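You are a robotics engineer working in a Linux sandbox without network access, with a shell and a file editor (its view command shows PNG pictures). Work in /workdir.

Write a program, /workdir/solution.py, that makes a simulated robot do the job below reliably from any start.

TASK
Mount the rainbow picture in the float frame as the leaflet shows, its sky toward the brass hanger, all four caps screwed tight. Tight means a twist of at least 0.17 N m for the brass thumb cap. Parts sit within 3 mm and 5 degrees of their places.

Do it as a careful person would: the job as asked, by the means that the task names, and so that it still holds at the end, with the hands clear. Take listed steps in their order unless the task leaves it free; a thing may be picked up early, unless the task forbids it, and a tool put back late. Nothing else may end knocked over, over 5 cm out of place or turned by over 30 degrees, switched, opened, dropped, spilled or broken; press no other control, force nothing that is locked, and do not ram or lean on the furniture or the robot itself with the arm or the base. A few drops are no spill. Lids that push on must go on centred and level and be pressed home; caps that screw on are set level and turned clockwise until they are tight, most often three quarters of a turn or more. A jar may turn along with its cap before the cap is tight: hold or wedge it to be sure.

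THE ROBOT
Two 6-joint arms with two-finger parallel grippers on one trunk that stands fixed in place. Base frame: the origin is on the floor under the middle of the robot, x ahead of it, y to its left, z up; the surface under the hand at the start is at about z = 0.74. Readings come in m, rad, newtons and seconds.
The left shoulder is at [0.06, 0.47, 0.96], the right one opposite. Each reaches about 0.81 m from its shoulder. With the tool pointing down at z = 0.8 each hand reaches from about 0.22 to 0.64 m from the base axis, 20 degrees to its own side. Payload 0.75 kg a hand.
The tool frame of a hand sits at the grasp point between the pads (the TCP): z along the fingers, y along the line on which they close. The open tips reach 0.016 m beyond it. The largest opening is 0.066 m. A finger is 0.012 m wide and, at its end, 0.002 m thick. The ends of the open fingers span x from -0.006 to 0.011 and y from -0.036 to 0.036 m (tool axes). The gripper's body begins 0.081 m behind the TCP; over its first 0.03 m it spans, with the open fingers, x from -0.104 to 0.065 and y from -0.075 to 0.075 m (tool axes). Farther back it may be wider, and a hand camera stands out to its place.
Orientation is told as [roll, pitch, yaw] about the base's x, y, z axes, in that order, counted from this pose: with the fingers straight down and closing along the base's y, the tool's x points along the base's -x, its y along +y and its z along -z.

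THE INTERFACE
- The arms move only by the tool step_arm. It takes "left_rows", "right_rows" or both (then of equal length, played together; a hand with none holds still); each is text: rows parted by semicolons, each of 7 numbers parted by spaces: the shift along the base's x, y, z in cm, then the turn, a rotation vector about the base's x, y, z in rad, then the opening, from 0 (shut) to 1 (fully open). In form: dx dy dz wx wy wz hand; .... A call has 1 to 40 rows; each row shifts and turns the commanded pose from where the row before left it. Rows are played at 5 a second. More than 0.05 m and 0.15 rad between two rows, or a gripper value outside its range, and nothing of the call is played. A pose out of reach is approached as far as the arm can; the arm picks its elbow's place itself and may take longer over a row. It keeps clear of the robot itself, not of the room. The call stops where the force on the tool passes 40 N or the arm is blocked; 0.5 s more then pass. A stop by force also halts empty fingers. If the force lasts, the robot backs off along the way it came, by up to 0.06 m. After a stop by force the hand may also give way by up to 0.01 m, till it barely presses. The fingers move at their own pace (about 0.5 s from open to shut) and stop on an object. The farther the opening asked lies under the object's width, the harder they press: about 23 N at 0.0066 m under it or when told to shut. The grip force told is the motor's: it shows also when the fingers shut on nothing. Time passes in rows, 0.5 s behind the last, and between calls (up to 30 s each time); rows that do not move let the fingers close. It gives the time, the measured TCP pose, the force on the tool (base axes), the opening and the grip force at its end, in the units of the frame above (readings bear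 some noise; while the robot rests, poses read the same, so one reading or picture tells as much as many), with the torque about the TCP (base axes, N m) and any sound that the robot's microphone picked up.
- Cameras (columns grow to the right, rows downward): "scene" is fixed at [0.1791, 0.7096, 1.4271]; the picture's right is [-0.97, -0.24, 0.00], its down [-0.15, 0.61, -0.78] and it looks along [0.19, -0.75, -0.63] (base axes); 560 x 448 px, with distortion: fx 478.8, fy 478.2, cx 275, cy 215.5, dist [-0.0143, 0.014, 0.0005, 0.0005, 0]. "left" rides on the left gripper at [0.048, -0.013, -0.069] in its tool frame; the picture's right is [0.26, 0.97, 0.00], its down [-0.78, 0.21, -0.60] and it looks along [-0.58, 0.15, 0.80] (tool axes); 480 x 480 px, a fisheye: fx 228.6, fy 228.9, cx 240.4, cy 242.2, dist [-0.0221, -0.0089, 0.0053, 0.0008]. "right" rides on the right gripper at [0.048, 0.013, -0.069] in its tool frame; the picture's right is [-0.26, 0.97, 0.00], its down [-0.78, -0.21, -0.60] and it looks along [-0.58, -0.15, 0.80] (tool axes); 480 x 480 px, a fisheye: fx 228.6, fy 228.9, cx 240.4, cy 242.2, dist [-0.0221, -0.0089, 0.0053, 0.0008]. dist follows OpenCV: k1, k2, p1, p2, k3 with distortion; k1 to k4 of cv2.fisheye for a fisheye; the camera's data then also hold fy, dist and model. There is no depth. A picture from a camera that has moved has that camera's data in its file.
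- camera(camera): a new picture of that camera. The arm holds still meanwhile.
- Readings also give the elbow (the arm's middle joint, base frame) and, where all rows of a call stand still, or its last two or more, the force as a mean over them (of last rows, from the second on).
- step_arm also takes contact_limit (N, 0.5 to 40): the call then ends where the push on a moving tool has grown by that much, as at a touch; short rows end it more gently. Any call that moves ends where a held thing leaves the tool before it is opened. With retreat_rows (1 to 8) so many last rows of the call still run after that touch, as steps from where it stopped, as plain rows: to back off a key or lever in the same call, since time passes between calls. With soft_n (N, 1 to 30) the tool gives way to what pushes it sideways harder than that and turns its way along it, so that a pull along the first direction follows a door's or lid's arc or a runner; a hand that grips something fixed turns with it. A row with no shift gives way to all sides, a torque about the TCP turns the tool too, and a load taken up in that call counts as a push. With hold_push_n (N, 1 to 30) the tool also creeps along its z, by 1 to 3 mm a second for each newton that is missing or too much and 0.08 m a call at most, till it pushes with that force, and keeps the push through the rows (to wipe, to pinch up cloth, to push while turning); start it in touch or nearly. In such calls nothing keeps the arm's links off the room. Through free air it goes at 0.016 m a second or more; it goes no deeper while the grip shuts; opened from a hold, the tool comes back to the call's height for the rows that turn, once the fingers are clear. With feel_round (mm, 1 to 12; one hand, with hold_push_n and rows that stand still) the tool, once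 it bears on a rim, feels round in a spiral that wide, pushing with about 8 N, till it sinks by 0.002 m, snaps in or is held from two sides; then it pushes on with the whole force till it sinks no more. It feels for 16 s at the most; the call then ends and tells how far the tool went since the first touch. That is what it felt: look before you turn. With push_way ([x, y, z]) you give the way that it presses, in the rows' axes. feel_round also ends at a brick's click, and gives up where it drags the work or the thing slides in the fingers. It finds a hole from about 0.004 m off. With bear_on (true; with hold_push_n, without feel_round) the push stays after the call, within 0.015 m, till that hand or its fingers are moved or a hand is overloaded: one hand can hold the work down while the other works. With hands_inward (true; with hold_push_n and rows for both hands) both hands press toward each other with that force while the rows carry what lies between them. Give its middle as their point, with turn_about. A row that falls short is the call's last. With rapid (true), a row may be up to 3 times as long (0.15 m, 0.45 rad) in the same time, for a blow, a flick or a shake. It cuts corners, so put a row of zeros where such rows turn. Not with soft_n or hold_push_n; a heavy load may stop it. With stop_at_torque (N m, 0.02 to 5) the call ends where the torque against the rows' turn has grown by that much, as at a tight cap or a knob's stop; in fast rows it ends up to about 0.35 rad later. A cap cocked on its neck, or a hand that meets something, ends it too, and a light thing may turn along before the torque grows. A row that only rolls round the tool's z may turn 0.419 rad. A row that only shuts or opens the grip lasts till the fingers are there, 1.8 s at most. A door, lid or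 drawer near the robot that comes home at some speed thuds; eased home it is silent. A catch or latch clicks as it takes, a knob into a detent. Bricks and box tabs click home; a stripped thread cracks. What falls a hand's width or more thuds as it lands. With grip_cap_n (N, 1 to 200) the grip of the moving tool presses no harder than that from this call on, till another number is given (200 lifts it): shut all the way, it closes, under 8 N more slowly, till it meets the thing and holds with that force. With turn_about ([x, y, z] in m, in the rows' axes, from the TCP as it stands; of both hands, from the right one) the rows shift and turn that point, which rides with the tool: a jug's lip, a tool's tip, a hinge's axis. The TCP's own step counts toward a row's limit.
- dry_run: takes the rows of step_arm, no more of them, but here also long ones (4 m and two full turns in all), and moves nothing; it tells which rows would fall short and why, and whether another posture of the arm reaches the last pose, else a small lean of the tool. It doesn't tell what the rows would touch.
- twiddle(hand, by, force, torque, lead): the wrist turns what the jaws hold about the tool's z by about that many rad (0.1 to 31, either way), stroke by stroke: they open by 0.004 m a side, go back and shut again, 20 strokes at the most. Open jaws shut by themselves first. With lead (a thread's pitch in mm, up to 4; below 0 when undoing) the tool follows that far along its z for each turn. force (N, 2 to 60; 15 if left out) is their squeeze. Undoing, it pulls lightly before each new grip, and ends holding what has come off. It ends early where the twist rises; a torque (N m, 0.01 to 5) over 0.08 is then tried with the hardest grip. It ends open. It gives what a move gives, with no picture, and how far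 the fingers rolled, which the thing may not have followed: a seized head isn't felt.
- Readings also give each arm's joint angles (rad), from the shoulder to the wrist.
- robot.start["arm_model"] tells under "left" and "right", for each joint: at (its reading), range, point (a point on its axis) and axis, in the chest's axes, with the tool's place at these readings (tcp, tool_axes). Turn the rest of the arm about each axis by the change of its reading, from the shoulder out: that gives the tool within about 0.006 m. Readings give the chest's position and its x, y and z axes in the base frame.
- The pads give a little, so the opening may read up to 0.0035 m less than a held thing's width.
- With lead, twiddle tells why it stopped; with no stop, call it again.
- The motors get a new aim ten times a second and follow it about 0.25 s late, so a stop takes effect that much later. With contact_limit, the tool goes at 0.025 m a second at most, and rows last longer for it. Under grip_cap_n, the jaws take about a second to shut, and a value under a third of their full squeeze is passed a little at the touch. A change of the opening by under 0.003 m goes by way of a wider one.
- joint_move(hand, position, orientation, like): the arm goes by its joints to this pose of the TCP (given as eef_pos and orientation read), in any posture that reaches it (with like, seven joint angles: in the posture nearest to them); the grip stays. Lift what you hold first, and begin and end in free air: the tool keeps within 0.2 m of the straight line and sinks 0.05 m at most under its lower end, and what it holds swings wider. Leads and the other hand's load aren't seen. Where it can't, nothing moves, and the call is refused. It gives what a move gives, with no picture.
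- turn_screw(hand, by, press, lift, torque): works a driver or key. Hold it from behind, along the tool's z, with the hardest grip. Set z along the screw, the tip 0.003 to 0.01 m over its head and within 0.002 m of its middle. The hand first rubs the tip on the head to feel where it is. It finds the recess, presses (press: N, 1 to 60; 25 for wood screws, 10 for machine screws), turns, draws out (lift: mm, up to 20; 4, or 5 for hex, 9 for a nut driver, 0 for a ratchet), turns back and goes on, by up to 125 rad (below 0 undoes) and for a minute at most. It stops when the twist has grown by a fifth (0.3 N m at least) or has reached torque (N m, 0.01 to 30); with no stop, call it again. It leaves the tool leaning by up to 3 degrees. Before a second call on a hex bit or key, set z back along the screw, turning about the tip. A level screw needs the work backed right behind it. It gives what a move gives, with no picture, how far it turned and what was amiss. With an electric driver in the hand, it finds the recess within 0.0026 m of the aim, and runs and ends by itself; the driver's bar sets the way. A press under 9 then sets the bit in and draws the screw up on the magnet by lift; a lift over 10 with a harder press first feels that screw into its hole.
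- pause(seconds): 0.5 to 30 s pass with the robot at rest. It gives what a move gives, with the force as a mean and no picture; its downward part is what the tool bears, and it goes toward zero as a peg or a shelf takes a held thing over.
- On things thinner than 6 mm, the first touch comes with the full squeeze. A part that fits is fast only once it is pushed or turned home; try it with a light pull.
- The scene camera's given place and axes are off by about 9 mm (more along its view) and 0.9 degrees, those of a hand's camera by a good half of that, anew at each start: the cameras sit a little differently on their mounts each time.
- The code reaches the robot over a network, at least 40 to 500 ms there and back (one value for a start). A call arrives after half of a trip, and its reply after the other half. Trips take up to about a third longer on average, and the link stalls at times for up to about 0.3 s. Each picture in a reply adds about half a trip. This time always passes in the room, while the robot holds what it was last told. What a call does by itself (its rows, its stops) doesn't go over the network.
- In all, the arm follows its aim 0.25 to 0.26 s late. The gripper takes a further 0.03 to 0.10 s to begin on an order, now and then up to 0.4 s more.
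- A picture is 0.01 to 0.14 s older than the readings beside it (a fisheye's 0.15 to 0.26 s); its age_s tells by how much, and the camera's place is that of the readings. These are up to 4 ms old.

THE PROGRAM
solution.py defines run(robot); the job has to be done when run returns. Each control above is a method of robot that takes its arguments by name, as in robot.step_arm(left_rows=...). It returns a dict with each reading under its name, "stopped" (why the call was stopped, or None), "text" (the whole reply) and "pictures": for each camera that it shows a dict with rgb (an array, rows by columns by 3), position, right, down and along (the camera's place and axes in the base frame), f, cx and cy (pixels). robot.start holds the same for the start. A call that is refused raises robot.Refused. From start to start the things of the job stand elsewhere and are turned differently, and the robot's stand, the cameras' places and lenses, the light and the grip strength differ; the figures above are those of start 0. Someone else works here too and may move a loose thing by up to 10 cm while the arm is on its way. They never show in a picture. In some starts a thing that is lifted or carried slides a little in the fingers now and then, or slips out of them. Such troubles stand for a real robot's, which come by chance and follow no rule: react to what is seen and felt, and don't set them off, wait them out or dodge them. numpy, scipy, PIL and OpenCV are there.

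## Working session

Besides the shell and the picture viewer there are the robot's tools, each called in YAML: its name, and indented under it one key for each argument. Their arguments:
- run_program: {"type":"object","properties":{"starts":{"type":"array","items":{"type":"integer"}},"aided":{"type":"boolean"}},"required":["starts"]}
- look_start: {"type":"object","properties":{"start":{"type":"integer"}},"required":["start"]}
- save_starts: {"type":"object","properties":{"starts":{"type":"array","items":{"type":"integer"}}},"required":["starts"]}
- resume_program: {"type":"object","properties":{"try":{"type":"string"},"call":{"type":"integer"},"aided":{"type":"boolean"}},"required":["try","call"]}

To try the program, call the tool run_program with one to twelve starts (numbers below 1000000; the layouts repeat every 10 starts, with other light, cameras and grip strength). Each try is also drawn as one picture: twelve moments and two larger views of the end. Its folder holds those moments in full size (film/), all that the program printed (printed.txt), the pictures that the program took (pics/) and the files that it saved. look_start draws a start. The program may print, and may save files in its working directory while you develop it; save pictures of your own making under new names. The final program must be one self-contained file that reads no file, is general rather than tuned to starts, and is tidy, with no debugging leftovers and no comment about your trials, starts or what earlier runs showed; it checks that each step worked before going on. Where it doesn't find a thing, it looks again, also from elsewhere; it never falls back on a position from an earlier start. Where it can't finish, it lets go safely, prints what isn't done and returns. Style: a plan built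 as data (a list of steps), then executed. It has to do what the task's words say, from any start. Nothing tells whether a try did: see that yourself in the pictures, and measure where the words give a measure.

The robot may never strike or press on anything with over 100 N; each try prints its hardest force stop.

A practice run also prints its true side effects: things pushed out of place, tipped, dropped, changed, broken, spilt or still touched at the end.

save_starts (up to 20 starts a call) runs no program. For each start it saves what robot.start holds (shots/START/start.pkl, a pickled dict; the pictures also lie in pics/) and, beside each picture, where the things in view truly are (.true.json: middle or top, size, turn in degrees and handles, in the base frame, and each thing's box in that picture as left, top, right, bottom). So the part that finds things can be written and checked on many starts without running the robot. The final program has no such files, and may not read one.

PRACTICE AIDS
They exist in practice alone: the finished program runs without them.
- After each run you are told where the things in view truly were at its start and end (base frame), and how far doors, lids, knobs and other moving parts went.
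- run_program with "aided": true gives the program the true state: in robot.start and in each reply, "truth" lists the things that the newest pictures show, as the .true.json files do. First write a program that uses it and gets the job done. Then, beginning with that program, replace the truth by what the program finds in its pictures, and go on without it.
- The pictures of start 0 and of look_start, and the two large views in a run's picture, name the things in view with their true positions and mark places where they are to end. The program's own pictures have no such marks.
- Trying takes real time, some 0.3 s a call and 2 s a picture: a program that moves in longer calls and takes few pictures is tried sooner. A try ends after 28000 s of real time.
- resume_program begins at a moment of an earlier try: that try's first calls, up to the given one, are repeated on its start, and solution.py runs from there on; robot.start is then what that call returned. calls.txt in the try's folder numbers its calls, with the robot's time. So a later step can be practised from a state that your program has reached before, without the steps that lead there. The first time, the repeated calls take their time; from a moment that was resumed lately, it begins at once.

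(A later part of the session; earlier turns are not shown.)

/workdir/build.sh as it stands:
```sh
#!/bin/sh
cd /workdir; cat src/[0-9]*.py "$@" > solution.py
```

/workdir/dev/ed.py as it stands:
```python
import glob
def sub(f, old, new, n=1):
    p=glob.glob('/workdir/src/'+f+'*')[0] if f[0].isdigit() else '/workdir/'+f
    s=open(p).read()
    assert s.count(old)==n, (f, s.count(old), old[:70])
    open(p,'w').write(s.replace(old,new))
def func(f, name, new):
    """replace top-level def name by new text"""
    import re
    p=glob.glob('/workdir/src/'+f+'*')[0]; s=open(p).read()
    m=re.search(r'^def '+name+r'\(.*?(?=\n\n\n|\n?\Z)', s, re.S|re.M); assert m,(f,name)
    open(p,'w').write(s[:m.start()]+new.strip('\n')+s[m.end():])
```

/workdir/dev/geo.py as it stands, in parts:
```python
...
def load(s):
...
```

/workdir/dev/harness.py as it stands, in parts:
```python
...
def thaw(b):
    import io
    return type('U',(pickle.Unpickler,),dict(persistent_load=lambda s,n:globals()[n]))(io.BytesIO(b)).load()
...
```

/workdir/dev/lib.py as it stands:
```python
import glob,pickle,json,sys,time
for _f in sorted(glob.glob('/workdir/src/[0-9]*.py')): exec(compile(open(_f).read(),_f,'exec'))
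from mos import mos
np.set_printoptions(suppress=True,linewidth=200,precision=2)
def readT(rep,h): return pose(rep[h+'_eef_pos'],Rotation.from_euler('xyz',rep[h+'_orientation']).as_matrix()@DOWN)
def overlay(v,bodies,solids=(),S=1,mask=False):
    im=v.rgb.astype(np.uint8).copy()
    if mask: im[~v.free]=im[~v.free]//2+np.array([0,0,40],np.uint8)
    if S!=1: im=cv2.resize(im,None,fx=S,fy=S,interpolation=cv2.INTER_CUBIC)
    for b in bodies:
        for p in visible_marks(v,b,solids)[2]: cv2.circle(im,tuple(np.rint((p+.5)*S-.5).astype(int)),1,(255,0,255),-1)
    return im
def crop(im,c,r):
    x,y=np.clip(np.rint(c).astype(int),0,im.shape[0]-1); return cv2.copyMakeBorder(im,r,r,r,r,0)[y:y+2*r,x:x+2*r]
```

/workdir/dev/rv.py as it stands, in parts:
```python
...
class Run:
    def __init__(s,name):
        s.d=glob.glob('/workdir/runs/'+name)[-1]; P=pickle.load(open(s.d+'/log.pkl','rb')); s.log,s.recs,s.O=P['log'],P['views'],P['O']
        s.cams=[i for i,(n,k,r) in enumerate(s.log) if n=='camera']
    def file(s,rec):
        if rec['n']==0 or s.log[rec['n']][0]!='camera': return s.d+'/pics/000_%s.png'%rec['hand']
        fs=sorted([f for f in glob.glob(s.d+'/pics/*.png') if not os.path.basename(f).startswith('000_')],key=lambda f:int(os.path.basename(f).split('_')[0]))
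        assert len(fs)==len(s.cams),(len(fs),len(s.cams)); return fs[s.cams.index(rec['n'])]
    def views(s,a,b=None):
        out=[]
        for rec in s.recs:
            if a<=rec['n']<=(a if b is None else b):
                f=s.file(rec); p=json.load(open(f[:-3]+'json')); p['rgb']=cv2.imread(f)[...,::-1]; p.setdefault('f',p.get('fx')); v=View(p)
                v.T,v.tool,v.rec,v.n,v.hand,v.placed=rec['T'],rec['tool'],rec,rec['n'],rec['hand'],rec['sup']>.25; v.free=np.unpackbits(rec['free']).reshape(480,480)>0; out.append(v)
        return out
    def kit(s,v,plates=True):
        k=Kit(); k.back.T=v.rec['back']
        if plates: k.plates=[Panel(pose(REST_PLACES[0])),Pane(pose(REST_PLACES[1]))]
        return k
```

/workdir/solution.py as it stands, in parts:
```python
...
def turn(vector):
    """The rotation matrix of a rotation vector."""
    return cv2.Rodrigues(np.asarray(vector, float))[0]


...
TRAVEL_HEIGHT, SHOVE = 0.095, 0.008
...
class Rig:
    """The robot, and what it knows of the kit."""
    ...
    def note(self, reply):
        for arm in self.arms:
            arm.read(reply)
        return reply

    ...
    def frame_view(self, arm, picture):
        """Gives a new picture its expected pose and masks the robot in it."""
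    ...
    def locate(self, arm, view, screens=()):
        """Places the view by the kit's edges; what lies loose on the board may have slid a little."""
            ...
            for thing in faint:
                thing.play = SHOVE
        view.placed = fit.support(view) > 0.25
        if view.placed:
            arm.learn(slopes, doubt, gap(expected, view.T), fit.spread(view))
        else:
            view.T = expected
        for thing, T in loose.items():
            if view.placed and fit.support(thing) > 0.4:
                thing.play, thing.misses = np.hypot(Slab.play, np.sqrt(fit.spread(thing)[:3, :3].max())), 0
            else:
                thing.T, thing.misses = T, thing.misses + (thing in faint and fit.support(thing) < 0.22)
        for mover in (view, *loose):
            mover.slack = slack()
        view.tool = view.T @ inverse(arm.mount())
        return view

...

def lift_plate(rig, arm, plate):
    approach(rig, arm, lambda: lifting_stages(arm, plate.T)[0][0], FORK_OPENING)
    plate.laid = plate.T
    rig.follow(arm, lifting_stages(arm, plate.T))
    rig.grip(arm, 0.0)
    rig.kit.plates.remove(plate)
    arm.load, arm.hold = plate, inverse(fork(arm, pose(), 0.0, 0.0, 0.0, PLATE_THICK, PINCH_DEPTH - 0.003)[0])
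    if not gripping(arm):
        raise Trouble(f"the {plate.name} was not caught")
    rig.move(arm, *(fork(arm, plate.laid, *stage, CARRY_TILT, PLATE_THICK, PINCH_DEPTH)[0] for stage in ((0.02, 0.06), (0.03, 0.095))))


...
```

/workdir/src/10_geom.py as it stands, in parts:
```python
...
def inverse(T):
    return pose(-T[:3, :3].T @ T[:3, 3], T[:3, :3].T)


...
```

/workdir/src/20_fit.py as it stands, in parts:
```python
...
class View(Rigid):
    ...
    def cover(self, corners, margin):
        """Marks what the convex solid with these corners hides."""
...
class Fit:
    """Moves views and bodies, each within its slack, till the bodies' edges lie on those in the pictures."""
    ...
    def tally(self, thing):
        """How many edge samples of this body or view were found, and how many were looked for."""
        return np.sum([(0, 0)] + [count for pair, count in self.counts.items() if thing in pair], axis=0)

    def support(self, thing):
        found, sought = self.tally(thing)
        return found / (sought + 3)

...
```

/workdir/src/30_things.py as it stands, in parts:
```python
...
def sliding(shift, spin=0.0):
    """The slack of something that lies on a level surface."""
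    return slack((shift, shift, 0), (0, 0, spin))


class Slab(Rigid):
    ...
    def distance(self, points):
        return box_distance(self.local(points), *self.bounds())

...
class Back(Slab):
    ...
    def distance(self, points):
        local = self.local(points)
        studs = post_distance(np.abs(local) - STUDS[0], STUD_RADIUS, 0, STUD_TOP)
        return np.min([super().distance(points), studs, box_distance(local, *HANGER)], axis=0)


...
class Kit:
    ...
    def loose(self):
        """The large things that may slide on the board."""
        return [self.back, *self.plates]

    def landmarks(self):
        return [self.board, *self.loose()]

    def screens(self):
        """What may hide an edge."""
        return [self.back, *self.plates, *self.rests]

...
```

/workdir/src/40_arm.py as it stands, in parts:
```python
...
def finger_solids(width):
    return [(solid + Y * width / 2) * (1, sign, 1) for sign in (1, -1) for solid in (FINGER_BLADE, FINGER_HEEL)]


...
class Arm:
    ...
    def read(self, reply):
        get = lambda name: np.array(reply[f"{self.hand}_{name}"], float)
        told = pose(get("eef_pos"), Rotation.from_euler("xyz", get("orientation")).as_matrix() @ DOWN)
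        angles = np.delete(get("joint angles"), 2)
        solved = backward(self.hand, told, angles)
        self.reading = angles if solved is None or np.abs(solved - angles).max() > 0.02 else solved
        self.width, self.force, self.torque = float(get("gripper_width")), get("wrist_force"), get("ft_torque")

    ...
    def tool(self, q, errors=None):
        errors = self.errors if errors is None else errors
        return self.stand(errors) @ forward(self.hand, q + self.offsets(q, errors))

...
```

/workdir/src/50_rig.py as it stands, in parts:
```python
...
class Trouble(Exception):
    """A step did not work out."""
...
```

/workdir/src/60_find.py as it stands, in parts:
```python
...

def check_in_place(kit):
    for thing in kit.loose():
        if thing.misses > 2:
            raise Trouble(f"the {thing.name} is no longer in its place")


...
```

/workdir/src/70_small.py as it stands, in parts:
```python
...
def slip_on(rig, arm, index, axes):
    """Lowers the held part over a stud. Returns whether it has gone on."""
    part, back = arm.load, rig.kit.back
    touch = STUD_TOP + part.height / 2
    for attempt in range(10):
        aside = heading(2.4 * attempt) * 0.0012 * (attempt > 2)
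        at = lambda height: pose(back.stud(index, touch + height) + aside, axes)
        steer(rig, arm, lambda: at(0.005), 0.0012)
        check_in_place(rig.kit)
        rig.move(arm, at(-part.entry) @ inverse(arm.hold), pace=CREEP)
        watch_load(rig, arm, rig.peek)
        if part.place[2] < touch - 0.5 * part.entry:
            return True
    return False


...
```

```bash
cd /workdir/dev && python - <<'E'
from ed import *
func('60','check_in_place','''
def check_in_place(kit, point):
    """Ends the attempt if the pictures keep missing the frame or plate next to this point."""
    thing = min(kit.loose(), key=lambda thing: thing.distance(point))
    if thing.misses > 2:
        raise Trouble(f"the {thing.name} is no longer in its place")
''')
sub('70','check_in_place(rig.kit)','check_in_place(rig.kit, part.place)')
sub('75','check_in_place(rig.kit)','check_in_place(rig.kit, view.tool[:3, 3])')
E
cat > miss.py <<'E'
from rv import *
for s in sys.argv[1:]:
    r=Run(s); L=open(r.d+'/out.txt').read().split('\n'); lifts=[int(l.split()[0]) for l in L if ' lifted' in l]+[9999]*2; out=[]
    for rec in r.recs:
        if not 0<rec['n']<min(lifts[1],330): continue
        v=r.views(rec['n'])[-1]; k=r.kit(v); k.plates=k.plates[rec['n']>lifts[0]:]; T=v.T; v.T=inverse(v.tool)@T
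        for so in finger_solids(rec['width']): v.cover(so,3)
        v.T=T; near=min(k.loose(),key=lambda t:t.distance(v.tool[:3,3]))
        for t in k.loose(): t.slack=sliding(.001,.005)
        f=Fit([v],k.landmarks(),k.screens(),(12,5,3),30)
        for t in k.loose():
            if f.tally(t)[1]>50 and f.support(t)<.4: out.append('%d%s%s%.2f'%(rec['n'],t.name[:2],'*'*(t is near),f.support(t)))
    print(s,lifts[:2],*out)
E
export OMP_NUM_THREADS=1; (python miss.py 011_start5{0,1,2,3,4} > o0.txt &); python miss.py 011_start5{5,6,7,8,9} | cut -c1-600; sleep 5; cut -c1-600 o0.txt
```

```text
011_start55 [104, 254] 99pa0.38 108fr*0.31 110fr*0.33 112fr*0.29 114fr*0.35 116fr*0.33 120fr*0.23
011_start56 [83, 227] 80pa0.38 85fr*0.37 87fr*0.28 89fr*0.29 91fr*0.27 93fr*0.34 95fr*0.33 101fr*0.38 103fr*0.29 105fr*0.26 107fr*0.31
011_start57 [73, 199] 66pa0.40 68pa0.33 70pa0.34 77fr*0.28 79fr*0.32 81fr*0.26 83fr*0.33 85fr*0.31 87fr*0.28
011_start58 [200, 9999] 53pa0.33 98pa0.33 137pa0.34 158pa0.40 176pa0.34 193pa0.40 195pa0.36 197pa0.35 206fr*0.30 208fr*0.35 211fr*0.29 324pa0.33
011_start59 [79, 207] 83fr*0.36 85fr*0.31 87fr*0.35 89fr*0.26
011_start50 [127, 282] 67pi*0.35 69pi*0.15 72pi0.04 78pi0.30 82pi0.25 87pi0.12 89pi0.23 94pi*0.15 96pi*0.21 96pa0.38 98pi*0.29 98pa0.34 120pi*0.30 122pi*0.29 124pi*0.30 124pa0.40 131fr*0.34 133fr*0.29 137fr*0.25
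011_start51 [71, 212] 66pa0.35 68pa0.33 75fr*0.33 77fr*0.24 79fr*0.28 81fr*0.34
011_start52 [77, 231] 74pa0.38 81fr*0.33 83fr*0.35 85fr*0.33 90fr*0.31 92fr*0.34 94fr*0.38 104fr*0.31 106fr*0.34 108fr*0.36
011_start53 [71, 9999] 66pa0.37 68pa0.34 75fr*0.25 77fr*0.24 79fr*0.21 84fr*0.28 86fr*0.25 88fr*0.23 90fr*0.24 92fr*0.22 97fr*0.26 99fr*0.22 101fr*0.22
011_start54 [87, 254] 82pa0.39 84pa0.33 91fr*0.32 93fr*0.30 95fr*0.29 97fr*0.27 99fr*0.34 101fr*0.24 109fr*0.32 111fr*0.28 113fr*0.33 115fr*0.22
```

```bash
cd /workdir/dev && python - <<'E'
from ed import *
sub('50','if view.placed and fit.support(thing) > 0.4:','if view.placed and fit.support(thing) > (0.4 if thing.play < SHOVE else 0.45):')
sub('75','''def lift_plate(rig, arm, plate):
''','''def lift_plate(rig, arm, plate):
    plate.play = 0.004
''')
E
cd .. && ./build.sh dev/harness.py && cd dev && cat > t.py <<'E'
# exercise the real locate on recorded pictures
from rv import *
exec(open('../solution.py').read())
r=Run('011_start54'); S=pickle.load(open(r.d+'/snaps.pkl','rb'))
class B: start=r.log[287][2]
rig=Rig(B); rig.kit,rig.arms=thaw(S[676]); 
for n in range(677,1060):
    nm,k,rep=r.log[n]
    if nm=='step_arm':
        rig.note(rep)
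        if 'stop_at_torque' in k: rig.kit.back.play=SHOVE
        continue
    rec=[x for x in r.recs if x['n']==n][0]; f=r.file(rec); p=json.load(open(f[:-3]+'json')); p['rgb']=cv2.imread(f)[...,::-1]; arm=rig.arms[k['camera']=='right']
    v=rig.locate(arm,rig.frame_view(arm,p)); b=[t for t in rep['truth'] if 'back' in t['name']]
    if b:
        A=turn(Z*np.radians(b[0]['yaw']+90)); e=(rig.kit.back.place-(np.array(b[0]['centre'])-r.O-A@X*.012))[:2]*1e3
        if np.abs(e).max()>2.5 or rig.kit.back.misses: print(n,e,v.fit.support(rig.kit.back),rig.kit.back.misses)
print('done')
E
python t.py
```

```text
678 [-7.73  0.19] 0.697259922137262 0
680 [-7.63  0.27] 0.7092341896122771 0
682 [-7.3   0.42] 0.6655774399323492 0
687 [-6.82  0.32] 0.6718044885435213 0
689 [-6.63  0.15] 0.6683842013530372 0
694 [-6.25 -0.37] 0.6623390356326831 0
696 [-6.42 -0.29] 0.6750140094919256 0
701 [-7.18  0.34] 0.6643544847446702 0
703 [-6.98  0.25] 0.6632899181455436 0
705 [-7.18  0.24] 0.6595083809142052 0
707 [-6.92  0.12] 0.6591413016929332 0
713 [-7.3   0.53] 0.6739818977824091 0
715 [-7.13  0.47] 0.6608914616446134 0
720 [-7.03 -0.04] 0.6579488679327391 0
722 [-6.96 -0.1 ] 0.6812409379691632 0
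727 [-7.34 -0.05] 0.687930919542108 0
729 [-7.36 -0.02] 0.6042905511424931 0
731 [-7.52 -0.11] 0.6751482810251476 0
733 [-7.38  0.01] 0.6617241240540935 0
738 [-6.88 -0.17] 0.6312182178126726 0
740 [-7.06 -0.2 ] 0.642245635800537 0
742 [-7.12 -0.24] 0.6248045955301214 0
744 [-7.4 -0.2] 0.6730593588289759 0
750 [-7.26  0.03] 0.68618073848059 0
752 [-7.12  0.16] 0.6503391114468543 0
754 [-7.36  0.07] 0.6669031909647907 0
759 [-6.59 -0.23] 0.684190234200149 0
761 [-6.73 -0.28] 0.6587895864644142 0
766 [-7.37  0.09] 0.6889421927494936 0
768 [-7.16  0.06] 0.6518951595476901 0
770 [-7.1   0.06] 0.6564485895264941 0
775 [-6.85 -0.49] 0.6794292393259854 0
777 [-6.65 -0.55] 0.6771918429258614 0
782 [-7.04  0.55] 0.6890651078561264 0
784 [-7.13  0.28] 0.6706567963679765 0
789 [-6.94 -0.21] 0.6935133022677291 0
791 [-6.89 -0.28] 0.6698711297368491 0
796 [-7.18 -0.73] 0.6752475139665541 0
798 [-7.04 -0.84] 0.6852718837893911 0
803 [-6.81 -0.22] 0.6754178795239983 0
805 [-6.83 -0.37] 0.6710139112913629 0
810 [-6.48 -0.66] 0.6568141572911275 0
812 [-6.65 -0.77] 0.6869363858413374 0
817 [-6.7  -0.81] 0.6520925974905115 0
819 [-6.33 -0.81] 0.6656602975825884 0
821 [-6.58 -0.67] 0.6728470092178703 0
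823 [-6.48 -0.81] 0.6804291382260155 0
828 [-6.21 -0.83] 0.6522178383717327 0
830 [-6.36 -0.9 ] 0.6767378754438391 0
832 [-6.75 -0.91] 0.6777886616426747 0
834 [-6.71 -0.98] 0.6761779613774382 0
840 [-6.42 -0.42] 0.6511668028023914 0
842 [-6.36 -0.63] 0.666757432582678 0
844 [-6.33 -0.64] 0.6756411139645647 0
849 [-6.95  0.09] 0.6625524531850681 0
851 [-6.93  0.05] 0.6829310673232283 0
853 [-7.04 -0.08] 0.6757082196903832 0
855 [-6.74 -0.16] 0.6890398793068776 0
860 [-6.34 -0.31] 0.6639063873157994 0
862 [-6.25 -0.3 ] 0.6805597896803792 0
867 [-5.98 -0.74] 0.6557245275127198 0
869 [-5.89 -0.88] 0.6682804385710968 0
871 [-6.19 -0.97] 0.6997948224606799 0
873 [-6.23 -0.91] 0.681493692519358 0
878 [-6.02 -0.62] 0.6702982289475177 0
880 [-6.29 -0.85] 0.6712304153049197 0
885 [-6.62 -0.34] 0.6536808463010205 0
887 [-6.87 -0.61] 0.6843917649243396 0
892 [-6.14 -0.74] 0.6722507108135202 0
894 [-5.82 -0.83] 0.6676317333015823 0
896 [-6.08 -0.9 ] 0.6725043500458474 0
898 [-6.22 -0.92] 0.6707603256603931 0
903 [-6.69 -0.77] 0.6665581604029223 0
905 [-6.74 -0.8 ] 0.6669288612078426 0
910 [-6.25 -1.08] 0.6766227493859248 0
912 [-5.98 -1.2 ] 0.6863222023538853 0
914 [-6.35 -1.23] 0.6880167615509308 0
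919 [-6.66 -1.07] 0.6566951135286646 0
921 [-6.77 -1.14] 0.6888751121667891 0
926 [-6.05 -1.18] 0.664399095113425 0
928 [-6.36 -1.06] 0.6781757638273664 0
933 [-6.12 -0.08] 0.6539524207020717 0
935 [-6.3  -0.35] 0.674781452011382 0
937 [-6.35 -0.4 ] 0.6625210634221528 0
942 [-5.85 -0.37] 0.6681649363671568 0
944 [-5.82 -0.39] 0.6791892712079326 0
946 [-5.86 -0.34] 0.6734041854953878 0
948 [-5.94 -0.4 ] 0.6595537714995193 0
954 [-5.85 -0.13] 0.6736672805491112 0
956 [-5.98 -0.3 ] 0.6783585394733169 0
961 [-6.51 -0.15] 0.6832841116749735 0
963 [-6.33 -0.26] 0.6743802681726786 0
968 [-5.85 -0.48] 0.6786746000655307 0
970 [-5.92 -0.57] 0.6820075997487792 0
975 [-6.35 -0.75] 0.6672626414245331 0
977 [-6.35 -0.58] 0.6720147149292341 0
979 [-6.21 -0.68] 0.6677587835416152 0
984 [-5.96 -0.52] 0.6747735254791819 0
986 [-6.09 -0.54] 0.6704222047015064 0
991 [-6.32 -0.6 ] 0.6643645817973077 0
993 [-6.45 -0.55] 0.6612771782571982 0
995 [-6.51 -0.5 ] 0.6694901146758739 0
1000 [-6.43 -0.51] 0.6692701408742782 0
1002 [-6.61 -0.51] 0.6759255101229108 0
1004 [-6.57 -0.58] 0.6669000668019078 0
1006 [-6.6  -0.62] 0.6766132310432132 0
1011 [-6.11 -0.46] 0.6567644600535519 0
1013 [-6.24 -0.59] 0.6687488844567047 0
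1015 [-6.29 -0.63] 0.6551449707712917 0
1020 [-6.45 -0.13] 0.6688487466690202 0
1022 [-6.44 -0.08] 0.6679867104774838 0
1024 [-6.23 -0.17] 0.6735787503262368 0
1029 [-6.32  0.11] 0.6805939246872248 0
1031 [-6.25 -0.12] 0.6671403823661776 0
1036 [-5.94 -0.1 ] 0.6603805881824075 0
1038 [-5.94 -0.12] 0.6706709118260056 0
1043 [-6.32  0.02] 0.6730060426337613 0
1045 [-6.54  0.08] 0.6533010909513572 0
1047 [-6.44 -0.11] 0.660374659109736 0
1053 [-6.15 -4.09] 0.6855045890537772 0
1055 [-6.62 -3.42] 0.5798093368781104 0
1057 [-6.62 -3.42] 0.349806597472207 0
1059 [-6.62 -3.42] 0.35904905282157745 0
done
```

```bash
cd /workdir/dev && cat > brd.py <<'E'
from rv import *
for d in sorted(glob.glob('/workdir/runs/'+sys.argv[1])):
    r=Run(os.path.basename(d)); last=None; o=[]
    for i,(n,k,R) in enumerate(r.log):
        b=[t for t in R.get('truth',[]) if 'board' in t['name']]
        if b:
            c=(*b[0]['centre'][:2],b[0]['yaw'])
            if last and c!=last: o.append((i,*np.int32(np.round(np.subtract(c,c0)*(1e3,1e3,1))).tolist()))
            if not last: c0=c
            last=c
    print(d[-2:],o[:14])
E
python brd.py '011_*'
```

```text
50 [(514, 1, 0, 0), (591, 2, 2, 0), (630, 1, 2, 0), (672, 2, 2, 0), (673, 1, 2, 0), (677, 2, 2, 0), (709, 1, 2, 0), (710, 2, 2, 0), (716, 1, 2, 0), (717, 2, 2, 0)]
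51 [(473, 1, 0, 0), (512, 1, 1, 0), (544, 1, 0, 0), (557, 1, 1, 0), (567, 1, 0, 0), (568, 1, 1, 0), (573, 1, 0, 0)]
52 [(535, 1, 0, 0)]
53 []
54 [(439, 1, 0, 0), (590, 3, 1, 0), (591, 8, 3, 1), (785, 8, 3, 0), (922, 7, 3, 0), (1080, 7, 4, 0)]
55 [(582, 1, 0, 0)]
56 [(676, 5, 9, 0)]
57 [(409, 1, 0, 0), (454, 1, 1, 0), (534, 3, 0, 0), (603, 5, 7, 0), (605, 3, 5, 0), (606, 2, -3, 0)]
58 []
59 [(529, 2, -1, 0)]
```

run_program:
  starts: [60,61,62,63,64,65,66,67,68,69,74,78]
  aided: true

```text
start 60: the program ran to its end; ended at 1526 s after 808 calls; force stops 0; side effects: none; picture: runs/015_start60/film.png
truly, at the start (base frame, m): rainbow gem panel middle [0.335, 0.215, 0.776], turned -90.0 degrees; clear acrylic pane middle [0.335, -0.325, 0.775], turned -90.0 degrees; silver spacer middle [0.365, 0.343, 0.758], turned 45.0 degrees; silver spacer middle [0.578, 0.137, 0.749], turned -42.0 degrees; silver spacer middle [0.329, 0.323, 0.758], turned -176.0 degrees; silver spacer middle [0.502, 0.24, 0.758], turned -171.0 degrees; brass thumb cap middle [0.638, -0.359, 0.748], turned -149.0 degrees; brass thumb cap middle [0.582, 0.012, 0.748], turned -77.0 degrees; brass thumb cap middle [0.518, -0.214, 0.756], turned 131.0 degrees; brass thumb cap middle [0.51, -0.349, 0.756], turned 122.0 degrees; walnut frame back middle [0.417, -0.055, 0.774], turned -90.0 degrees; frame project board middle [0.395, -0.055, 0.756], turned -90.0 degrees; pink t-shirt middle [0.564, 0.485, 0.776], its own corners (two of the hem, then the upper outer ends) [[0.557, 0.549, 0.745], [0.544, 0.517, 0.746], [0.583, 0.407, 0.745], [0.532, 0.563, 0.746]], the middle of its top edge [0.596, 0.544, 0.777], 20% lying open; white washing basket middle [0.665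, 0.49, 0.77], turned -90.0 degrees
truly, at the end (base frame, m): rainbow gem panel middle [0.406, -0.055, 0.766], turned -90.0 degrees; clear acrylic pane middle [0.405, -0.054, 0.787], turned -90.0 degrees; silver spacer middle [0.344, -0.138, 0.776], turned 113.0 degrees; silver spacer middle [0.465, 0.031, 0.776], turned -153.0 degrees; silver spacer middle [0.345, 0.032, 0.776], turned -169.0 degrees; brass thumb cap middle [0.344, -0.138, 0.796], turned -172.0 degrees; brass thumb cap middle [0.466, 0.031, 0.796], turned -131.0 degrees; brass thumb cap middle [0.464, -0.139, 0.796], turned 115.0 degrees; brass thumb cap middle [0.346, 0.032, 0.796], turned 101.0 degrees; pink t-shirt middle [0.564, 0.485, 0.776], its own corners (two of the hem, then the upper outer ends) [[0.557, 0.549, 0.745], [0.544, 0.517, 0.746], [0.583, 0.407, 0.745], [0.532, 0.563, 0.746]], the middle of its top edge [0.596, 0.544, 0.777], 20% lying open; walnut frame back middle [0.417, -0.054, 0.774], turned -90.0 degrees; frame project board middle [0.395, -0.055, 0.756], turned -90.0 degrees; white washing basket middle [0.665, 0.49, 0.77], turned -90.0 degrees
While trying to screw on the bottom right cap: the right arm was held up on its way.
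The picture is mounted.

start 61: the program ran to its end; ended at 1510 s after 703 calls; force stops 0; side effects: none; picture: runs/015_start61/film.png
truly, at the start (base frame, m): rainbow gem panel middle [0.385, 0.165, 0.776], turned -90.0 degrees; clear acrylic pane middle [0.385, -0.375, 0.775], turned -90.0 degrees; silver spacer middle [0.531, 0.279, 0.758], turned 69.0 degrees; silver spacer middle [0.294, 0.132, 0.758], turned 33.0 degrees; silver spacer middle [0.441, 0.039, 0.758], turned 43.0 degrees; silver spacer middle [0.583, 0.108, 0.758], turned 76.0 degrees; brass thumb cap middle [0.295, -0.068, 0.756], turned -75.0 degrees; brass thumb cap middle [0.619, -0.218, 0.748], turned -103.0 degrees; brass thumb cap middle [0.532, -0.27, 0.756], turned -44.0 degrees; brass thumb cap middle [0.492, -0.372, 0.756], turned -9.0 degrees; walnut frame back middle [0.467, -0.105, 0.774], turned -90.0 degrees; frame project board middle [0.445, -0.105, 0.756], turned -90.0 degrees; float frame leaflet middle [0.759, -0.086, 0.873], turned -94.0 degrees; pink t-shirt middle [0.614, 0.435, 0.776], its own corners (two of the hem, then the upper outer ends) [[0.607, 0.499, 0.745], [0.594, 0.467, 0.746], [0.632, 0.357, 0.745], [0.582, 0.513, 0.746]], the middle of its top edge [0.646, 0.495, 0.777], 20% lying open
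truly, at the end (base frame, m): rainbow gem panel middle [0.448, -0.11, 0.766], turned -94.0 degrees; clear acrylic pane middle [0.449, -0.111, 0.787], turned -94.0 degrees; silver spacer middle [0.394, -0.022, 0.776], turned 62.0 degrees; silver spacer middle [0.383, -0.192, 0.776], turned 118.0 degrees; silver spacer middle [0.503, -0.199, 0.776], turned -99.0 degrees; silver spacer middle [0.514, -0.03, 0.776], turned 148.0 degrees; brass thumb cap middle [0.503, -0.2, 0.796], turned -100.0 degrees; brass thumb cap middle [0.514, -0.03, 0.796], turned -110.0 degrees; brass thumb cap middle [0.383, -0.192, 0.796], turned -78.0 degrees; brass thumb cap middle [0.394, -0.022, 0.796], turned -42.0 degrees; pink t-shirt middle [0.614, 0.435, 0.776], its own corners (two of the hem, then the upper outer ends) [[0.607, 0.499, 0.745], [0.594, 0.467, 0.746], [0.632, 0.357, 0.745], [0.582, 0.513, 0.746]], the middle of its top edge [0.646, 0.495, 0.777], 20% lying open; walnut frame back middle [0.46, -0.112, 0.774], turned -94.0 degrees; frame project board middle [0.446, -0.104, 0.756], turned -90.0 degrees; white washing basket middle [0.715, 0.44, 0.77], turned -90.0 degrees
While trying to put on the top left spacer: a spacer was no longer in its place.
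The picture is mounted.

start 62: the program ran to its end; ended at 1572 s after 812 calls; force stops 0; side effects: none; picture: runs/015_start62/film.png
truly, at the start (base frame, m): rainbow gem panel middle [0.335, 0.215, 0.776], turned -90.0 degrees; clear acrylic pane middle [0.335, -0.325, 0.775], turned -90.0 degrees; silver spacer middle [0.573, 0.183, 0.749], turned 45.0 degrees; silver spacer middle [0.272, 0.084, 0.758], turned -119.0 degrees; silver spacer middle [0.425, 0.23, 0.758], turned 121.0 degrees; silver spacer middle [0.262, -0.105, 0.758], turned -35.0 degrees; brass thumb cap middle [0.543, -0.261, 0.756], turned -19.0 degrees; brass thumb cap middle [0.527, -0.47, 0.752], turned -178.0 degrees; brass thumb cap middle [0.264, -0.179, 0.756], turned 9.0 degrees; brass thumb cap middle [0.429, -0.489, 0.748], turned 33.0 degrees; walnut frame back middle [0.417, -0.055, 0.774], turned -90.0 degrees; frame project board middle [0.395, -0.055, 0.756], turned -90.0 degrees; float frame leaflet middle [0.733, 0.031, 0.873], turned -82.0 degrees
truly, at the end (base frame, m): rainbow gem panel middle [0.398, -0.058, 0.766], turned -94.0 degrees; clear acrylic pane middle [0.397, -0.059, 0.787], turned -94.0 degrees; silver spacer middle [0.343, 0.03, 0.776], turned 107.0 degrees; silver spacer middle [0.332, -0.14, 0.776], turned -40.0 degrees; brass thumb cap middle [0.343, 0.03, 0.796], turned 42.0 degrees; brass thumb cap middle [0.463, 0.022, 0.796], turned 136.0 degrees; brass thumb cap middle [0.452, -0.147, 0.796], turned -11.0 degrees; brass thumb cap middle [0.332, -0.139, 0.796], turned -78.0 degrees; pink t-shirt middle [0.564, 0.485, 0.776], its own corners (two of the hem, then the upper outer ends) [[0.557, 0.549, 0.745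], [0.544, 0.517, 0.746], [0.583, 0.407, 0.745], [0.532, 0.563, 0.746]], the middle of its top edge [0.596, 0.544, 0.777], 20% lying open; walnut frame back middle [0.41, -0.059, 0.774], turned -94.0 degrees; frame project board middle [0.395, -0.055, 0.756], turned -90.0 degrees; white washing basket middle [0.665, 0.49, 0.77], turned -90.0 degrees
While trying to put on the top right spacer: a spacer was no longer in its place.
While trying to screw on the bottom left cap: the right arm was held up on its way.
The picture is mounted.

start 63: the program ran to its end; ended at 1233 s after 635 calls; force stops 0; side effects: none; picture: runs/015_start63/film.png
truly, at the start (base frame, m): rainbow gem panel middle [0.385, 0.115, 0.776], turned -90.0 degrees; clear acrylic pane middle [0.385, -0.425, 0.775], turned -90.0 degrees; silver spacer middle [0.315, -0.019, 0.758], turned -101.0 degrees; silver spacer middle [0.626, 0.073, 0.749], turned 128.0 degrees; silver spacer middle [0.324, -0.102, 0.758], turned -130.0 degrees; silver spacer middle [0.288, 0.072, 0.758], turned 83.0 degrees; brass thumb cap middle [0.502, -0.31, 0.756], turned -79.0 degrees; brass thumb cap middle [0.618, -0.274, 0.748], turned -167.0 degrees; brass thumb cap middle [0.501, -0.368, 0.756], turned 4.0 degrees; brass thumb cap middle [0.456, -0.3, 0.756], turned 6.0 degrees; walnut frame back middle [0.467, -0.155, 0.774], turned -90.0 degrees; frame project board middle [0.445, -0.155, 0.756], turned -90.0 degrees
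truly, at the end (base frame, m): rainbow gem panel middle [0.45, -0.164, 0.766], turned -90.0 degrees; clear acrylic pane middle [0.45, -0.165, 0.787], turned -90.0 degrees; silver spacer middle [0.389, -0.249, 0.776], turned -115.0 degrees; silver spacer middle [0.389, -0.079, 0.776], turned 53.0 degrees; silver spacer middle [0.509, -0.249, 0.776], turned -114.0 degrees; silver spacer middle [0.509, -0.078, 0.776], turned -14.0 degrees; brass thumb cap middle [0.509, -0.249, 0.796], turned -155.0 degrees; brass thumb cap middle [0.509, -0.079, 0.796], turned -176.0 degrees; brass thumb cap middle [0.389, -0.079, 0.796], turned -11.0 degrees; brass thumb cap middle [0.389, -0.249, 0.796], turned -93.0 degrees; walnut frame back middle [0.461, -0.164, 0.774], turned -90.0 degrees; pink t-shirt middle [0.614, 0.385, 0.776], its own corners (two of the hem, then the upper outer ends) [[0.607, 0.449, 0.745], [0.594, 0.417, 0.746], [0.633, 0.307, 0.745], [0.582, 0.463, 0.746]], the middle of its top edge [0.646, 0.444, 0.777], 20% lying open; frame project board middle [0.446, -0.155, 0.756], turned -90.0 degrees; white washing basket middle [0.715, 0.39, 0.77], turned -90.0 degrees
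The picture is mounted.

start 64: the program ran to its end; ended at 1457 s after 804 calls; force stops 0; side effects: none; picture: runs/015_start64/film.png
truly, at the start (base frame, m): rainbow gem panel middle [0.435, 0.165, 0.776], turned -90.0 degrees; clear acrylic pane middle [0.435, -0.375, 0.775], turned -90.0 degrees; silver spacer middle [0.675, 0.216, 0.748], turned -79.0 degrees; silver spacer middle [0.636, 0.101, 0.758], turned 81.0 degrees; silver spacer middle [0.691, -0.169, 0.748], turned -89.0 degrees; silver spacer middle [0.349, 0.193, 0.758], turned -8.0 degrees; brass thumb cap middle [0.616, -0.382, 0.756], turned -53.0 degrees; brass thumb cap middle [0.362, -0.13, 0.756], turned 175.0 degrees; brass thumb cap middle [0.53, -0.436, 0.756], turned 124.0 degrees; brass thumb cap middle [0.614, -0.435, 0.756], turned -131.0 degrees; walnut frame back middle [0.517, -0.105, 0.774], turned -90.0 degrees; frame project board middle [0.495, -0.105, 0.756], turned -90.0 degrees
truly, at the end (base frame, m): rainbow gem panel middle [0.502, -0.111, 0.766], turned -91.0 degrees; clear acrylic pane middle [0.5, -0.111, 0.787], turned -91.0 degrees; silver spacer middle [0.562, -0.026, 0.776], turned -2.0 degrees; silver spacer middle [0.442, -0.025, 0.776], turned 3.0 degrees; silver spacer middle [0.56, -0.196, 0.776], turned 70.0 degrees; silver spacer middle [0.44, -0.195, 0.776], turned -138.0 degrees; brass thumb cap middle [0.562, -0.026, 0.796], turned 23.0 degrees; brass thumb cap middle [0.442, -0.025, 0.796], turned -21.0 degrees; brass thumb cap middle [0.56, -0.196, 0.796], turned -111.0 degrees; brass thumb cap middle [0.44, -0.195, 0.796], turned -143.0 degrees; pink t-shirt middle [0.664, 0.435, 0.776], its own corners (two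 of the hem, then the upper outer ends) [[0.657, 0.499, 0.745], [0.644, 0.467, 0.746], [0.683, 0.357, 0.745], [0.632, 0.513, 0.746]], the middle of its top edge [0.696, 0.494, 0.777], 20% lying open; walnut frame back middle [0.513, -0.111, 0.774], turned -91.0 degrees; frame project board middle [0.496, -0.104, 0.756], turned -90.0 degrees
A cap is screwed down, but the fingers slip on it before the full twist is felt.
The picture is mounted.

start 65: the program ran to its end; ended at 1515 s after 726 calls; force stops 0; side effects: none; picture: runs/015_start65/film.png
truly, at the start (base frame, m): rainbow gem panel middle [0.385, 0.215, 0.776], turned -90.0 degrees; clear acrylic pane middle [0.385, -0.325, 0.775], turned -90.0 degrees; silver spacer middle [0.585, 0.367, 0.748], turned -179.0 degrees; silver spacer middle [0.644, 0.182, 0.749], turned 124.0 degrees; silver spacer middle [0.603, 0.305, 0.758], turned 30.0 degrees; silver spacer middle [0.387, 0.33, 0.758], turned 49.0 degrees; brass thumb cap middle [0.292, -0.253, 0.756], turned 24.0 degrees; brass thumb cap middle [0.515, -0.382, 0.756], turned 157.0 degrees; brass thumb cap middle [0.446, -0.447, 0.756], turned -162.0 degrees; brass thumb cap middle [0.512, -0.201, 0.756], turned -18.0 degrees; walnut frame back middle [0.467, -0.055, 0.774], turned -90.0 degrees; frame project board middle [0.445, -0.055, 0.756], turned -90.0 degrees; float frame leaflet middle [0.739, -0.112, 0.873], turned -89.0 degrees
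truly, at the end (base frame, m): rainbow gem panel middle [0.444, -0.058, 0.766], turned -91.0 degrees; clear acrylic pane middle [0.444, -0.058, 0.787], turned -91.0 degrees; silver spacer middle [0.382, -0.142, 0.776], turned -63.0 degrees; silver spacer middle [0.505, 0.026, 0.776], turned 36.0 degrees; silver spacer middle [0.385, 0.028, 0.776], turned -67.0 degrees; silver spacer middle [0.502, -0.144, 0.776], turned -41.0 degrees; brass thumb cap middle [0.505, 0.026, 0.796], turned -142.0 degrees; brass thumb cap middle [0.502, -0.144, 0.796], turned 131.0 degrees; brass thumb cap middle [0.382, -0.143, 0.796], turned 97.0 degrees; brass thumb cap middle [0.385, 0.027, 0.796], turned 78.0 degrees; pink t-shirt middle [0.614, 0.485, 0.776], its own corners (two of the hem, then the upper outer ends) [[0.607, 0.549, 0.745], [0.594, 0.517, 0.746], [0.633, 0.407, 0.745], [0.582, 0.563, 0.746]], the middle of its top edge [0.646, 0.544, 0.777], 20% lying open; walnut frame back middle [0.456, -0.058, 0.774], turned -91.0 degrees; frame project board middle [0.445, -0.055, 0.756], turned -90.0 degrees
While trying to put on the top right spacer: a spacer was no longer in its place.
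The picture is mounted.

start 66: the program ran to its end; ended at 1298 s after 686 calls; force stops 0; side effects: none; picture: runs/015_start66/film.png
truly, at the start (base frame, m): rainbow gem panel middle [0.335, 0.215, 0.776], turned -90.0 degrees; clear acrylic pane middle [0.335, -0.325, 0.775], turned -90.0 degrees; silver spacer middle [0.276, 0.043, 0.758], turned 91.0 degrees; silver spacer middle [0.576, 0.326, 0.748], turned -93.0 degrees; silver spacer middle [0.576, 0.195, 0.748], turned -87.0 degrees; silver spacer middle [0.437, 0.129, 0.758], turned -66.0 degrees; brass thumb cap middle [0.273, -0.078, 0.756], turned -7.0 degrees; brass thumb cap middle [0.309, -0.205, 0.756], turned -14.0 degrees; brass thumb cap middle [0.549, -0.265, 0.756], turned -123.0 degrees; brass thumb cap middle [0.464, -0.312, 0.756], turned 170.0 degrees; walnut frame back middle [0.417, -0.055, 0.774], turned -90.0 degrees; frame project board middle [0.395, -0.055, 0.756], turned -90.0 degrees; pink t-shirt middle [0.564, 0.485, 0.776], its own corners (two of the hem, then the upper outer ends) [[0.557, 0.549, 0.745], [0.544, 0.517, 0.746], [0.583, 0.407, 0.745], [0.532, 0.563, 0.746]], the middle of its top edge [0.596, 0.544, 0.777], 20% lying open; float frame leaflet middle [0.726, -0.167, 0.873], turned -83.0 degrees
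truly, at the end (base frame, m): rainbow gem panel middle [0.397, -0.057, 0.766], turned -91.0 degrees; clear acrylic pane middle [0.396, -0.056, 0.787], turned -91.0 degrees; silver spacer middle [0.335, -0.14, 0.776], turned 27.0 degrees; silver spacer middle [0.338, 0.03, 0.776], turned -68.0 degrees; brass thumb cap middle [0.458, 0.028, 0.796], turned -36.0 degrees; brass thumb cap middle [0.335, -0.14, 0.796], turned -33.0 degrees; brass thumb cap middle [0.338, 0.03, 0.796], turned 162.0 degrees; brass thumb cap middle [0.455, -0.142, 0.796], turned 150.0 degrees; pink t-shirt middle [0.564, 0.485, 0.776], its own corners (two of the hem, then the upper outer ends) [[0.557, 0.549, 0.745], [0.544, 0.517, 0.746], [0.583, 0.407, 0.745], [0.532, 0.563, 0.746]], the middle of its top edge [0.596, 0.544, 0.777], 20% lying open; walnut frame back middle [0.409, -0.057, 0.774], turned -91.0 degrees; frame project board middle [0.395, -0.055, 0.756], turned -90.0 degrees; white washing basket middle [0.665, 0.49, 0.77], turned -90.0 degrees
While trying to put on the bottom right spacer: a spacer was no longer in its place.
The picture is mounted.

start 67: the program ran to its end; ended at 1301 s after 670 calls; force stops 0; side effects: none; picture: runs/015_start67/film.png
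truly, at the start (base frame, m): rainbow gem panel middle [0.335, 0.215, 0.776], turned -90.0 degrees; clear acrylic pane middle [0.335, -0.325, 0.775], turned -90.0 degrees; silver spacer middle [0.524, 0.338, 0.758], turned -41.0 degrees; silver spacer middle [0.518, 0.209, 0.758], turned -108.0 degrees; silver spacer middle [0.57, 0.257, 0.749], turned -122.0 degrees; silver spacer middle [0.438, 0.288, 0.758], turned 146.0 degrees; brass thumb cap middle [0.486, -0.199, 0.756], turned 100.0 degrees; brass thumb cap middle [0.439, -0.328, 0.756], turned -86.0 degrees; brass thumb cap middle [0.457, -0.45, 0.756], turned 121.0 degrees; brass thumb cap middle [0.538, -0.315, 0.756], turned -156.0 degrees; walnut frame back middle [0.417, -0.055, 0.774], turned -90.0 degrees; frame project board middle [0.395, -0.055, 0.756], turned -90.0 degrees; float frame leaflet middle [0.718, -0.029, 0.873], turned -99.0 degrees
truly, at the end (base frame, m): rainbow gem panel middle [0.4, -0.057, 0.766], turned -92.0 degrees; clear acrylic pane middle [0.399, -0.058, 0.787], turned -92.0 degrees; silver spacer middle [0.343, 0.029, 0.776], turned -132.0 degrees; silver spacer middle [0.337, -0.141, 0.776], turned -61.0 degrees; silver spacer middle [0.463, 0.025, 0.776], turned 145.0 degrees; silver spacer middle [0.457, -0.145, 0.776], turned -16.0 degrees; brass thumb cap middle [0.337, -0.141, 0.796], turned 5.0 degrees; brass thumb cap middle [0.457, -0.146, 0.796], turned -96.0 degrees; brass thumb cap middle [0.343, 0.029, 0.796], turned 26.0 degrees; pink t-shirt middle [0.564, 0.485, 0.776], its own corners (two of the hem, then the upper outer ends) [[0.557, 0.549, 0.745], [0.544, 0.517, 0.746], [0.583, 0.407, 0.745], [0.532, 0.563, 0.746]], the middle of its top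 edge [0.596, 0.544, 0.777], 20% lying open; walnut frame back middle [0.412, -0.059, 0.774], turned -92.0 degrees; frame project board middle [0.395, -0.055, 0.756], turned -90.0 degrees; white washing basket middle [0.665, 0.49, 0.77], turned -90.0 degrees
The picture is mounted.

start 68: the program ran to its end; ended at 1527 s after 760 calls; force stops 0; side effects: none; picture: runs/015_start68/film.png
truly, at the start (base frame, m): rainbow gem panel middle [0.435, 0.215, 0.776], turned -90.0 degrees; clear acrylic pane middle [0.435, -0.325, 0.775], turned -90.0 degrees; silver spacer middle [0.536, 0.315, 0.758], turned -100.0 degrees; silver spacer middle [0.594, 0.103, 0.758], turned -102.0 degrees; silver spacer middle [0.468, 0.366, 0.748], turned 0.0 degrees; silver spacer middle [0.355, -0.008, 0.758], turned 126.0 degrees; brass thumb cap middle [0.532, -0.199, 0.756], turned 146.0 degrees; brass thumb cap middle [0.547, -0.274, 0.756], turned -117.0 degrees; brass thumb cap middle [0.538, -0.345, 0.756], turned 18.0 degrees; brass thumb cap middle [0.671, -0.149, 0.748], turned 100.0 degrees; walnut frame back middle [0.517, -0.055, 0.774], turned -90.0 degrees; frame project board middle [0.495, -0.055, 0.756], turned -90.0 degrees; pink t-shirt middle [0.664, 0.485, 0.776], its own corners (two of the hem, then the upper outer ends) [[0.657, 0.549, 0.745], [0.644, 0.517, 0.746], [0.683, 0.407, 0.745], [0.632, 0.563, 0.746]], the middle of its top edge [0.696, 0.544, 0.777], 20% lying open
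truly, at the end (base frame, m): rainbow gem panel middle [0.503, -0.056, 0.766], turned -92.0 degrees; clear acrylic pane middle [0.502, -0.056, 0.787], turned -92.0 degrees; silver spacer middle [0.445, 0.03, 0.776], turned -13.0 degrees; silver spacer middle [0.565, 0.027, 0.776], turned -104.0 degrees; silver spacer middle [0.559, -0.143, 0.776], turned 111.0 degrees; silver spacer middle [0.44, -0.14, 0.776], turned 123.0 degrees; brass thumb cap middle [0.44, -0.14, 0.796], turned 44.0 degrees; brass thumb cap middle [0.56, -0.143, 0.796], turned -29.0 degrees; brass thumb cap middle [0.445, 0.03, 0.796], turned -155.0 degrees; brass thumb cap middle [0.564, 0.027, 0.796], turned 26.0 degrees; pink t-shirt middle [0.664, 0.485, 0.776], its own corners (two of the hem, then the upper outer ends) [[0.657, 0.549, 0.745], [0.644, 0.517, 0.746], [0.683, 0.407, 0.745], [0.632, 0.563, 0.746]], the middle of its top edge [0.696, 0.544, 0.777], 20% lying open; walnut frame back middle [0.514, -0.057, 0.774], turned -92.0 degrees; frame project board middle [0.496, -0.055, 0.756], turned -90.0 degrees
While trying to screw on the top left cap: a cap was no longer in its place.
The picture is mounted.

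start 69: the program ran to its end; ended at 1389 s after 658 calls; force stops 0; side effects: none; picture: runs/015_start69/film.png
truly, at the start (base frame, m): rainbow gem panel middle [0.335, 0.215, 0.776], turned -90.0 degrees; clear acrylic pane middle [0.335, -0.325, 0.775], turned -90.0 degrees; silver spacer middle [0.546, 0.13, 0.758], turned 84.0 degrees; silver spacer middle [0.488, 0.195, 0.758], turned -134.0 degrees; silver spacer middle [0.579, 0.284, 0.748], turned 92.0 degrees; silver spacer middle [0.393, 0.102, 0.758], turned -61.0 degrees; brass thumb cap middle [0.277, -0.137, 0.756], turned -129.0 degrees; brass thumb cap middle [0.264, -0.067, 0.756], turned -21.0 degrees; brass thumb cap middle [0.286, -0.184, 0.756], turned -66.0 degrees; brass thumb cap middle [0.379, -0.445, 0.756], turned -34.0 degrees; walnut frame back middle [0.417, -0.055, 0.774], turned -90.0 degrees; frame project board middle [0.395, -0.055, 0.756], turned -90.0 degrees; float frame leaflet middle [0.726, -0.117, 0.873], turned -95.0 degrees
truly, at the end (base frame, m): rainbow gem panel middle [0.396, -0.061, 0.766], turned -92.0 degrees; clear acrylic pane middle [0.395, -0.061, 0.787], turned -92.0 degrees; silver spacer middle [0.458, 0.022, 0.776], turned 59.0 degrees; silver spacer middle [0.339, 0.027, 0.776], turned -137.0 degrees; silver spacer middle [0.332, -0.143, 0.776], turned -110.0 degrees; silver spacer middle [0.452, -0.148, 0.776], turned -178.0 degrees; brass thumb cap middle [0.339, 0.027, 0.796], turned -152.0 degrees; brass thumb cap middle [0.459, 0.022, 0.796], turned -5.0 degrees; brass thumb cap middle [0.452, -0.148, 0.796], turned -92.0 degrees; brass thumb cap middle [0.332, -0.143, 0.796], turned -135.0 degrees; pink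 t-shirt middle [0.564, 0.485, 0.776], its own corners (two of the hem, then the upper outer ends) [[0.557, 0.549, 0.745], [0.544, 0.517, 0.746], [0.583, 0.407, 0.745], [0.532, 0.563, 0.746]], the middle of its top edge [0.596, 0.544, 0.777], 20% lying open; walnut frame back middle [0.407, -0.061, 0.774], turned -92.0 degrees; frame project board middle [0.396, -0.055, 0.756], turned -90.0 degrees; white washing basket middle [0.665, 0.49, 0.77], turned -90.0 degrees
The picture is mounted.

start 74: the program ran to its end; ended at 400 s after 162 calls; force stops 0; side effects: none; picture: runs/015_start74/film.png
truly, at the start (base frame, m): rainbow gem panel middle [0.435, 0.165, 0.776], turned -90.0 degrees; clear acrylic pane middle [0.435, -0.375, 0.775], turned -90.0 degrees; silver spacer middle [0.675, 0.217, 0.748], turned -79.0 degrees; silver spacer middle [0.636, 0.101, 0.758], turned 81.0 degrees; silver spacer middle [0.691, -0.169, 0.748], turned -89.0 degrees; silver spacer middle [0.349, 0.193, 0.758], turned -8.0 degrees; brass thumb cap middle [0.616, -0.382, 0.756], turned -53.0 degrees; brass thumb cap middle [0.362, -0.13, 0.756], turned 175.0 degrees; brass thumb cap middle [0.53, -0.436, 0.756], turned 124.0 degrees; brass thumb cap middle [0.614, -0.435, 0.756], turned -131.0 degrees; walnut frame back middle [0.517, -0.105, 0.774], turned -90.0 degrees; frame project board middle [0.495, -0.105, 0.756], turned -90.0 degrees
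truly, at the end (base frame, m): rainbow gem panel middle [0.506, -0.106, 0.766], turned -90.0 degrees; clear acrylic pane middle [0.435, -0.375, 0.775], turned -90.0 degrees; silver spacer middle [0.37, -0.016, 0.758], turned -7.0 degrees; silver spacer middle [0.566, -0.02, 0.776], turned 87.0 degrees; silver spacer middle [0.691, -0.169, 0.748], turned -89.0 degrees; silver spacer middle [0.349, 0.193, 0.758], turned -8.0 degrees; brass thumb cap middle [0.616, -0.382, 0.756], turned -53.0 degrees; brass thumb cap middle [0.362, -0.13, 0.756], turned 175.0 degrees; brass thumb cap middle [0.53, -0.436, 0.756], turned 124.0 degrees; brass thumb cap middle [0.614, -0.435, 0.756], turned -131.0 degrees; pink t-shirt middle [0.664, 0.435, 0.776], its own corners (two of the hem, then the upper outer ends) [[0.657, 0.499, 0.745], [0.644, 0.467, 0.746], [0.682, 0.357, 0.745], [0.632, 0.513, 0.746]], the middle of its top edge [0.696, 0.495, 0.777], 20% lying open; walnut frame back middle [0.517, -0.105, 0.774], turned -90.0 degrees; frame project board middle [0.495, -0.105, 0.756], turned -90.0 degrees
While trying to put on the top right spacer: a spacer cannot be reached.
While trying to put on the top right spacer: a spacer cannot be reached.
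While trying to put on the top right spacer: a spacer cannot be reached.
While trying to put on the top right spacer: a spacer cannot be reached.
Not done: put on the top right spacer; put on the bottom left spacer; put on the bottom right spacer; make room for the pane; mount the pane; screw on the top left cap; screw on the top right cap; screw on the bottom left cap; screw on the bottom right cap

start 78: the program ran to its end; ended at 1669 s after 786 calls; force stops 0; side effects: none; picture: runs/015_start78/film.png
truly, at the start (base frame, m): rainbow gem panel middle [0.435, 0.215, 0.776], turned -90.0 degrees; clear acrylic pane middle [0.435, -0.325, 0.775], turned -90.0 degrees; silver spacer middle [0.536, 0.315, 0.758], turned -100.0 degrees; silver spacer middle [0.594, 0.103, 0.758], turned -102.0 degrees; silver spacer middle [0.468, 0.366, 0.748], turned 0.0 degrees; silver spacer middle [0.355, -0.008, 0.758], turned 126.0 degrees; brass thumb cap middle [0.532, -0.199, 0.756], turned 146.0 degrees; brass thumb cap middle [0.547, -0.274, 0.756], turned -117.0 degrees; brass thumb cap middle [0.538, -0.345, 0.756], turned 18.0 degrees; brass thumb cap middle [0.671, -0.149, 0.748], turned 100.0 degrees; walnut frame back middle [0.517, -0.055, 0.774], turned -90.0 degrees; frame project board middle [0.495, -0.055, 0.756], turned -90.0 degrees
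truly, at the end (base frame, m): rainbow gem panel middle [0.498, -0.058, 0.766], turned -93.0 degrees; clear acrylic pane middle [0.496, -0.058, 0.787], turned -93.0 degrees; silver spacer middle [0.441, 0.03, 0.776], turned -24.0 degrees; silver spacer middle [0.561, 0.024, 0.776], turned -116.0 degrees; silver spacer middle [0.553, -0.146, 0.776], turned 110.0 degrees; silver spacer middle [0.433, -0.14, 0.776], turned 123.0 degrees; brass thumb cap middle [0.553, -0.146, 0.796], turned 75.0 degrees; brass thumb cap middle [0.441, 0.029, 0.796], turned -17.0 degrees; brass thumb cap middle [0.433, -0.14, 0.796], turned 0.0 degrees; brass thumb cap middle [0.561, 0.024, 0.796], turned 81.0 degrees; pink t-shirt middle [0.664, 0.485, 0.776], its own corners (two of the hem, then the upper outer ends) [[0.657, 0.549, 0.745], [0.644, 0.517, 0.746], [0.683, 0.407, 0.745], [0.632, 0.563, 0.746]], the middle of its top edge [0.696, 0.544, 0.777], 20% lying open; walnut frame back middle [0.509, -0.059, 0.774], turned -93.0 degrees; frame project board middle [0.496, -0.055, 0.756], turned -90.0 degrees
The picture is mounted.
```

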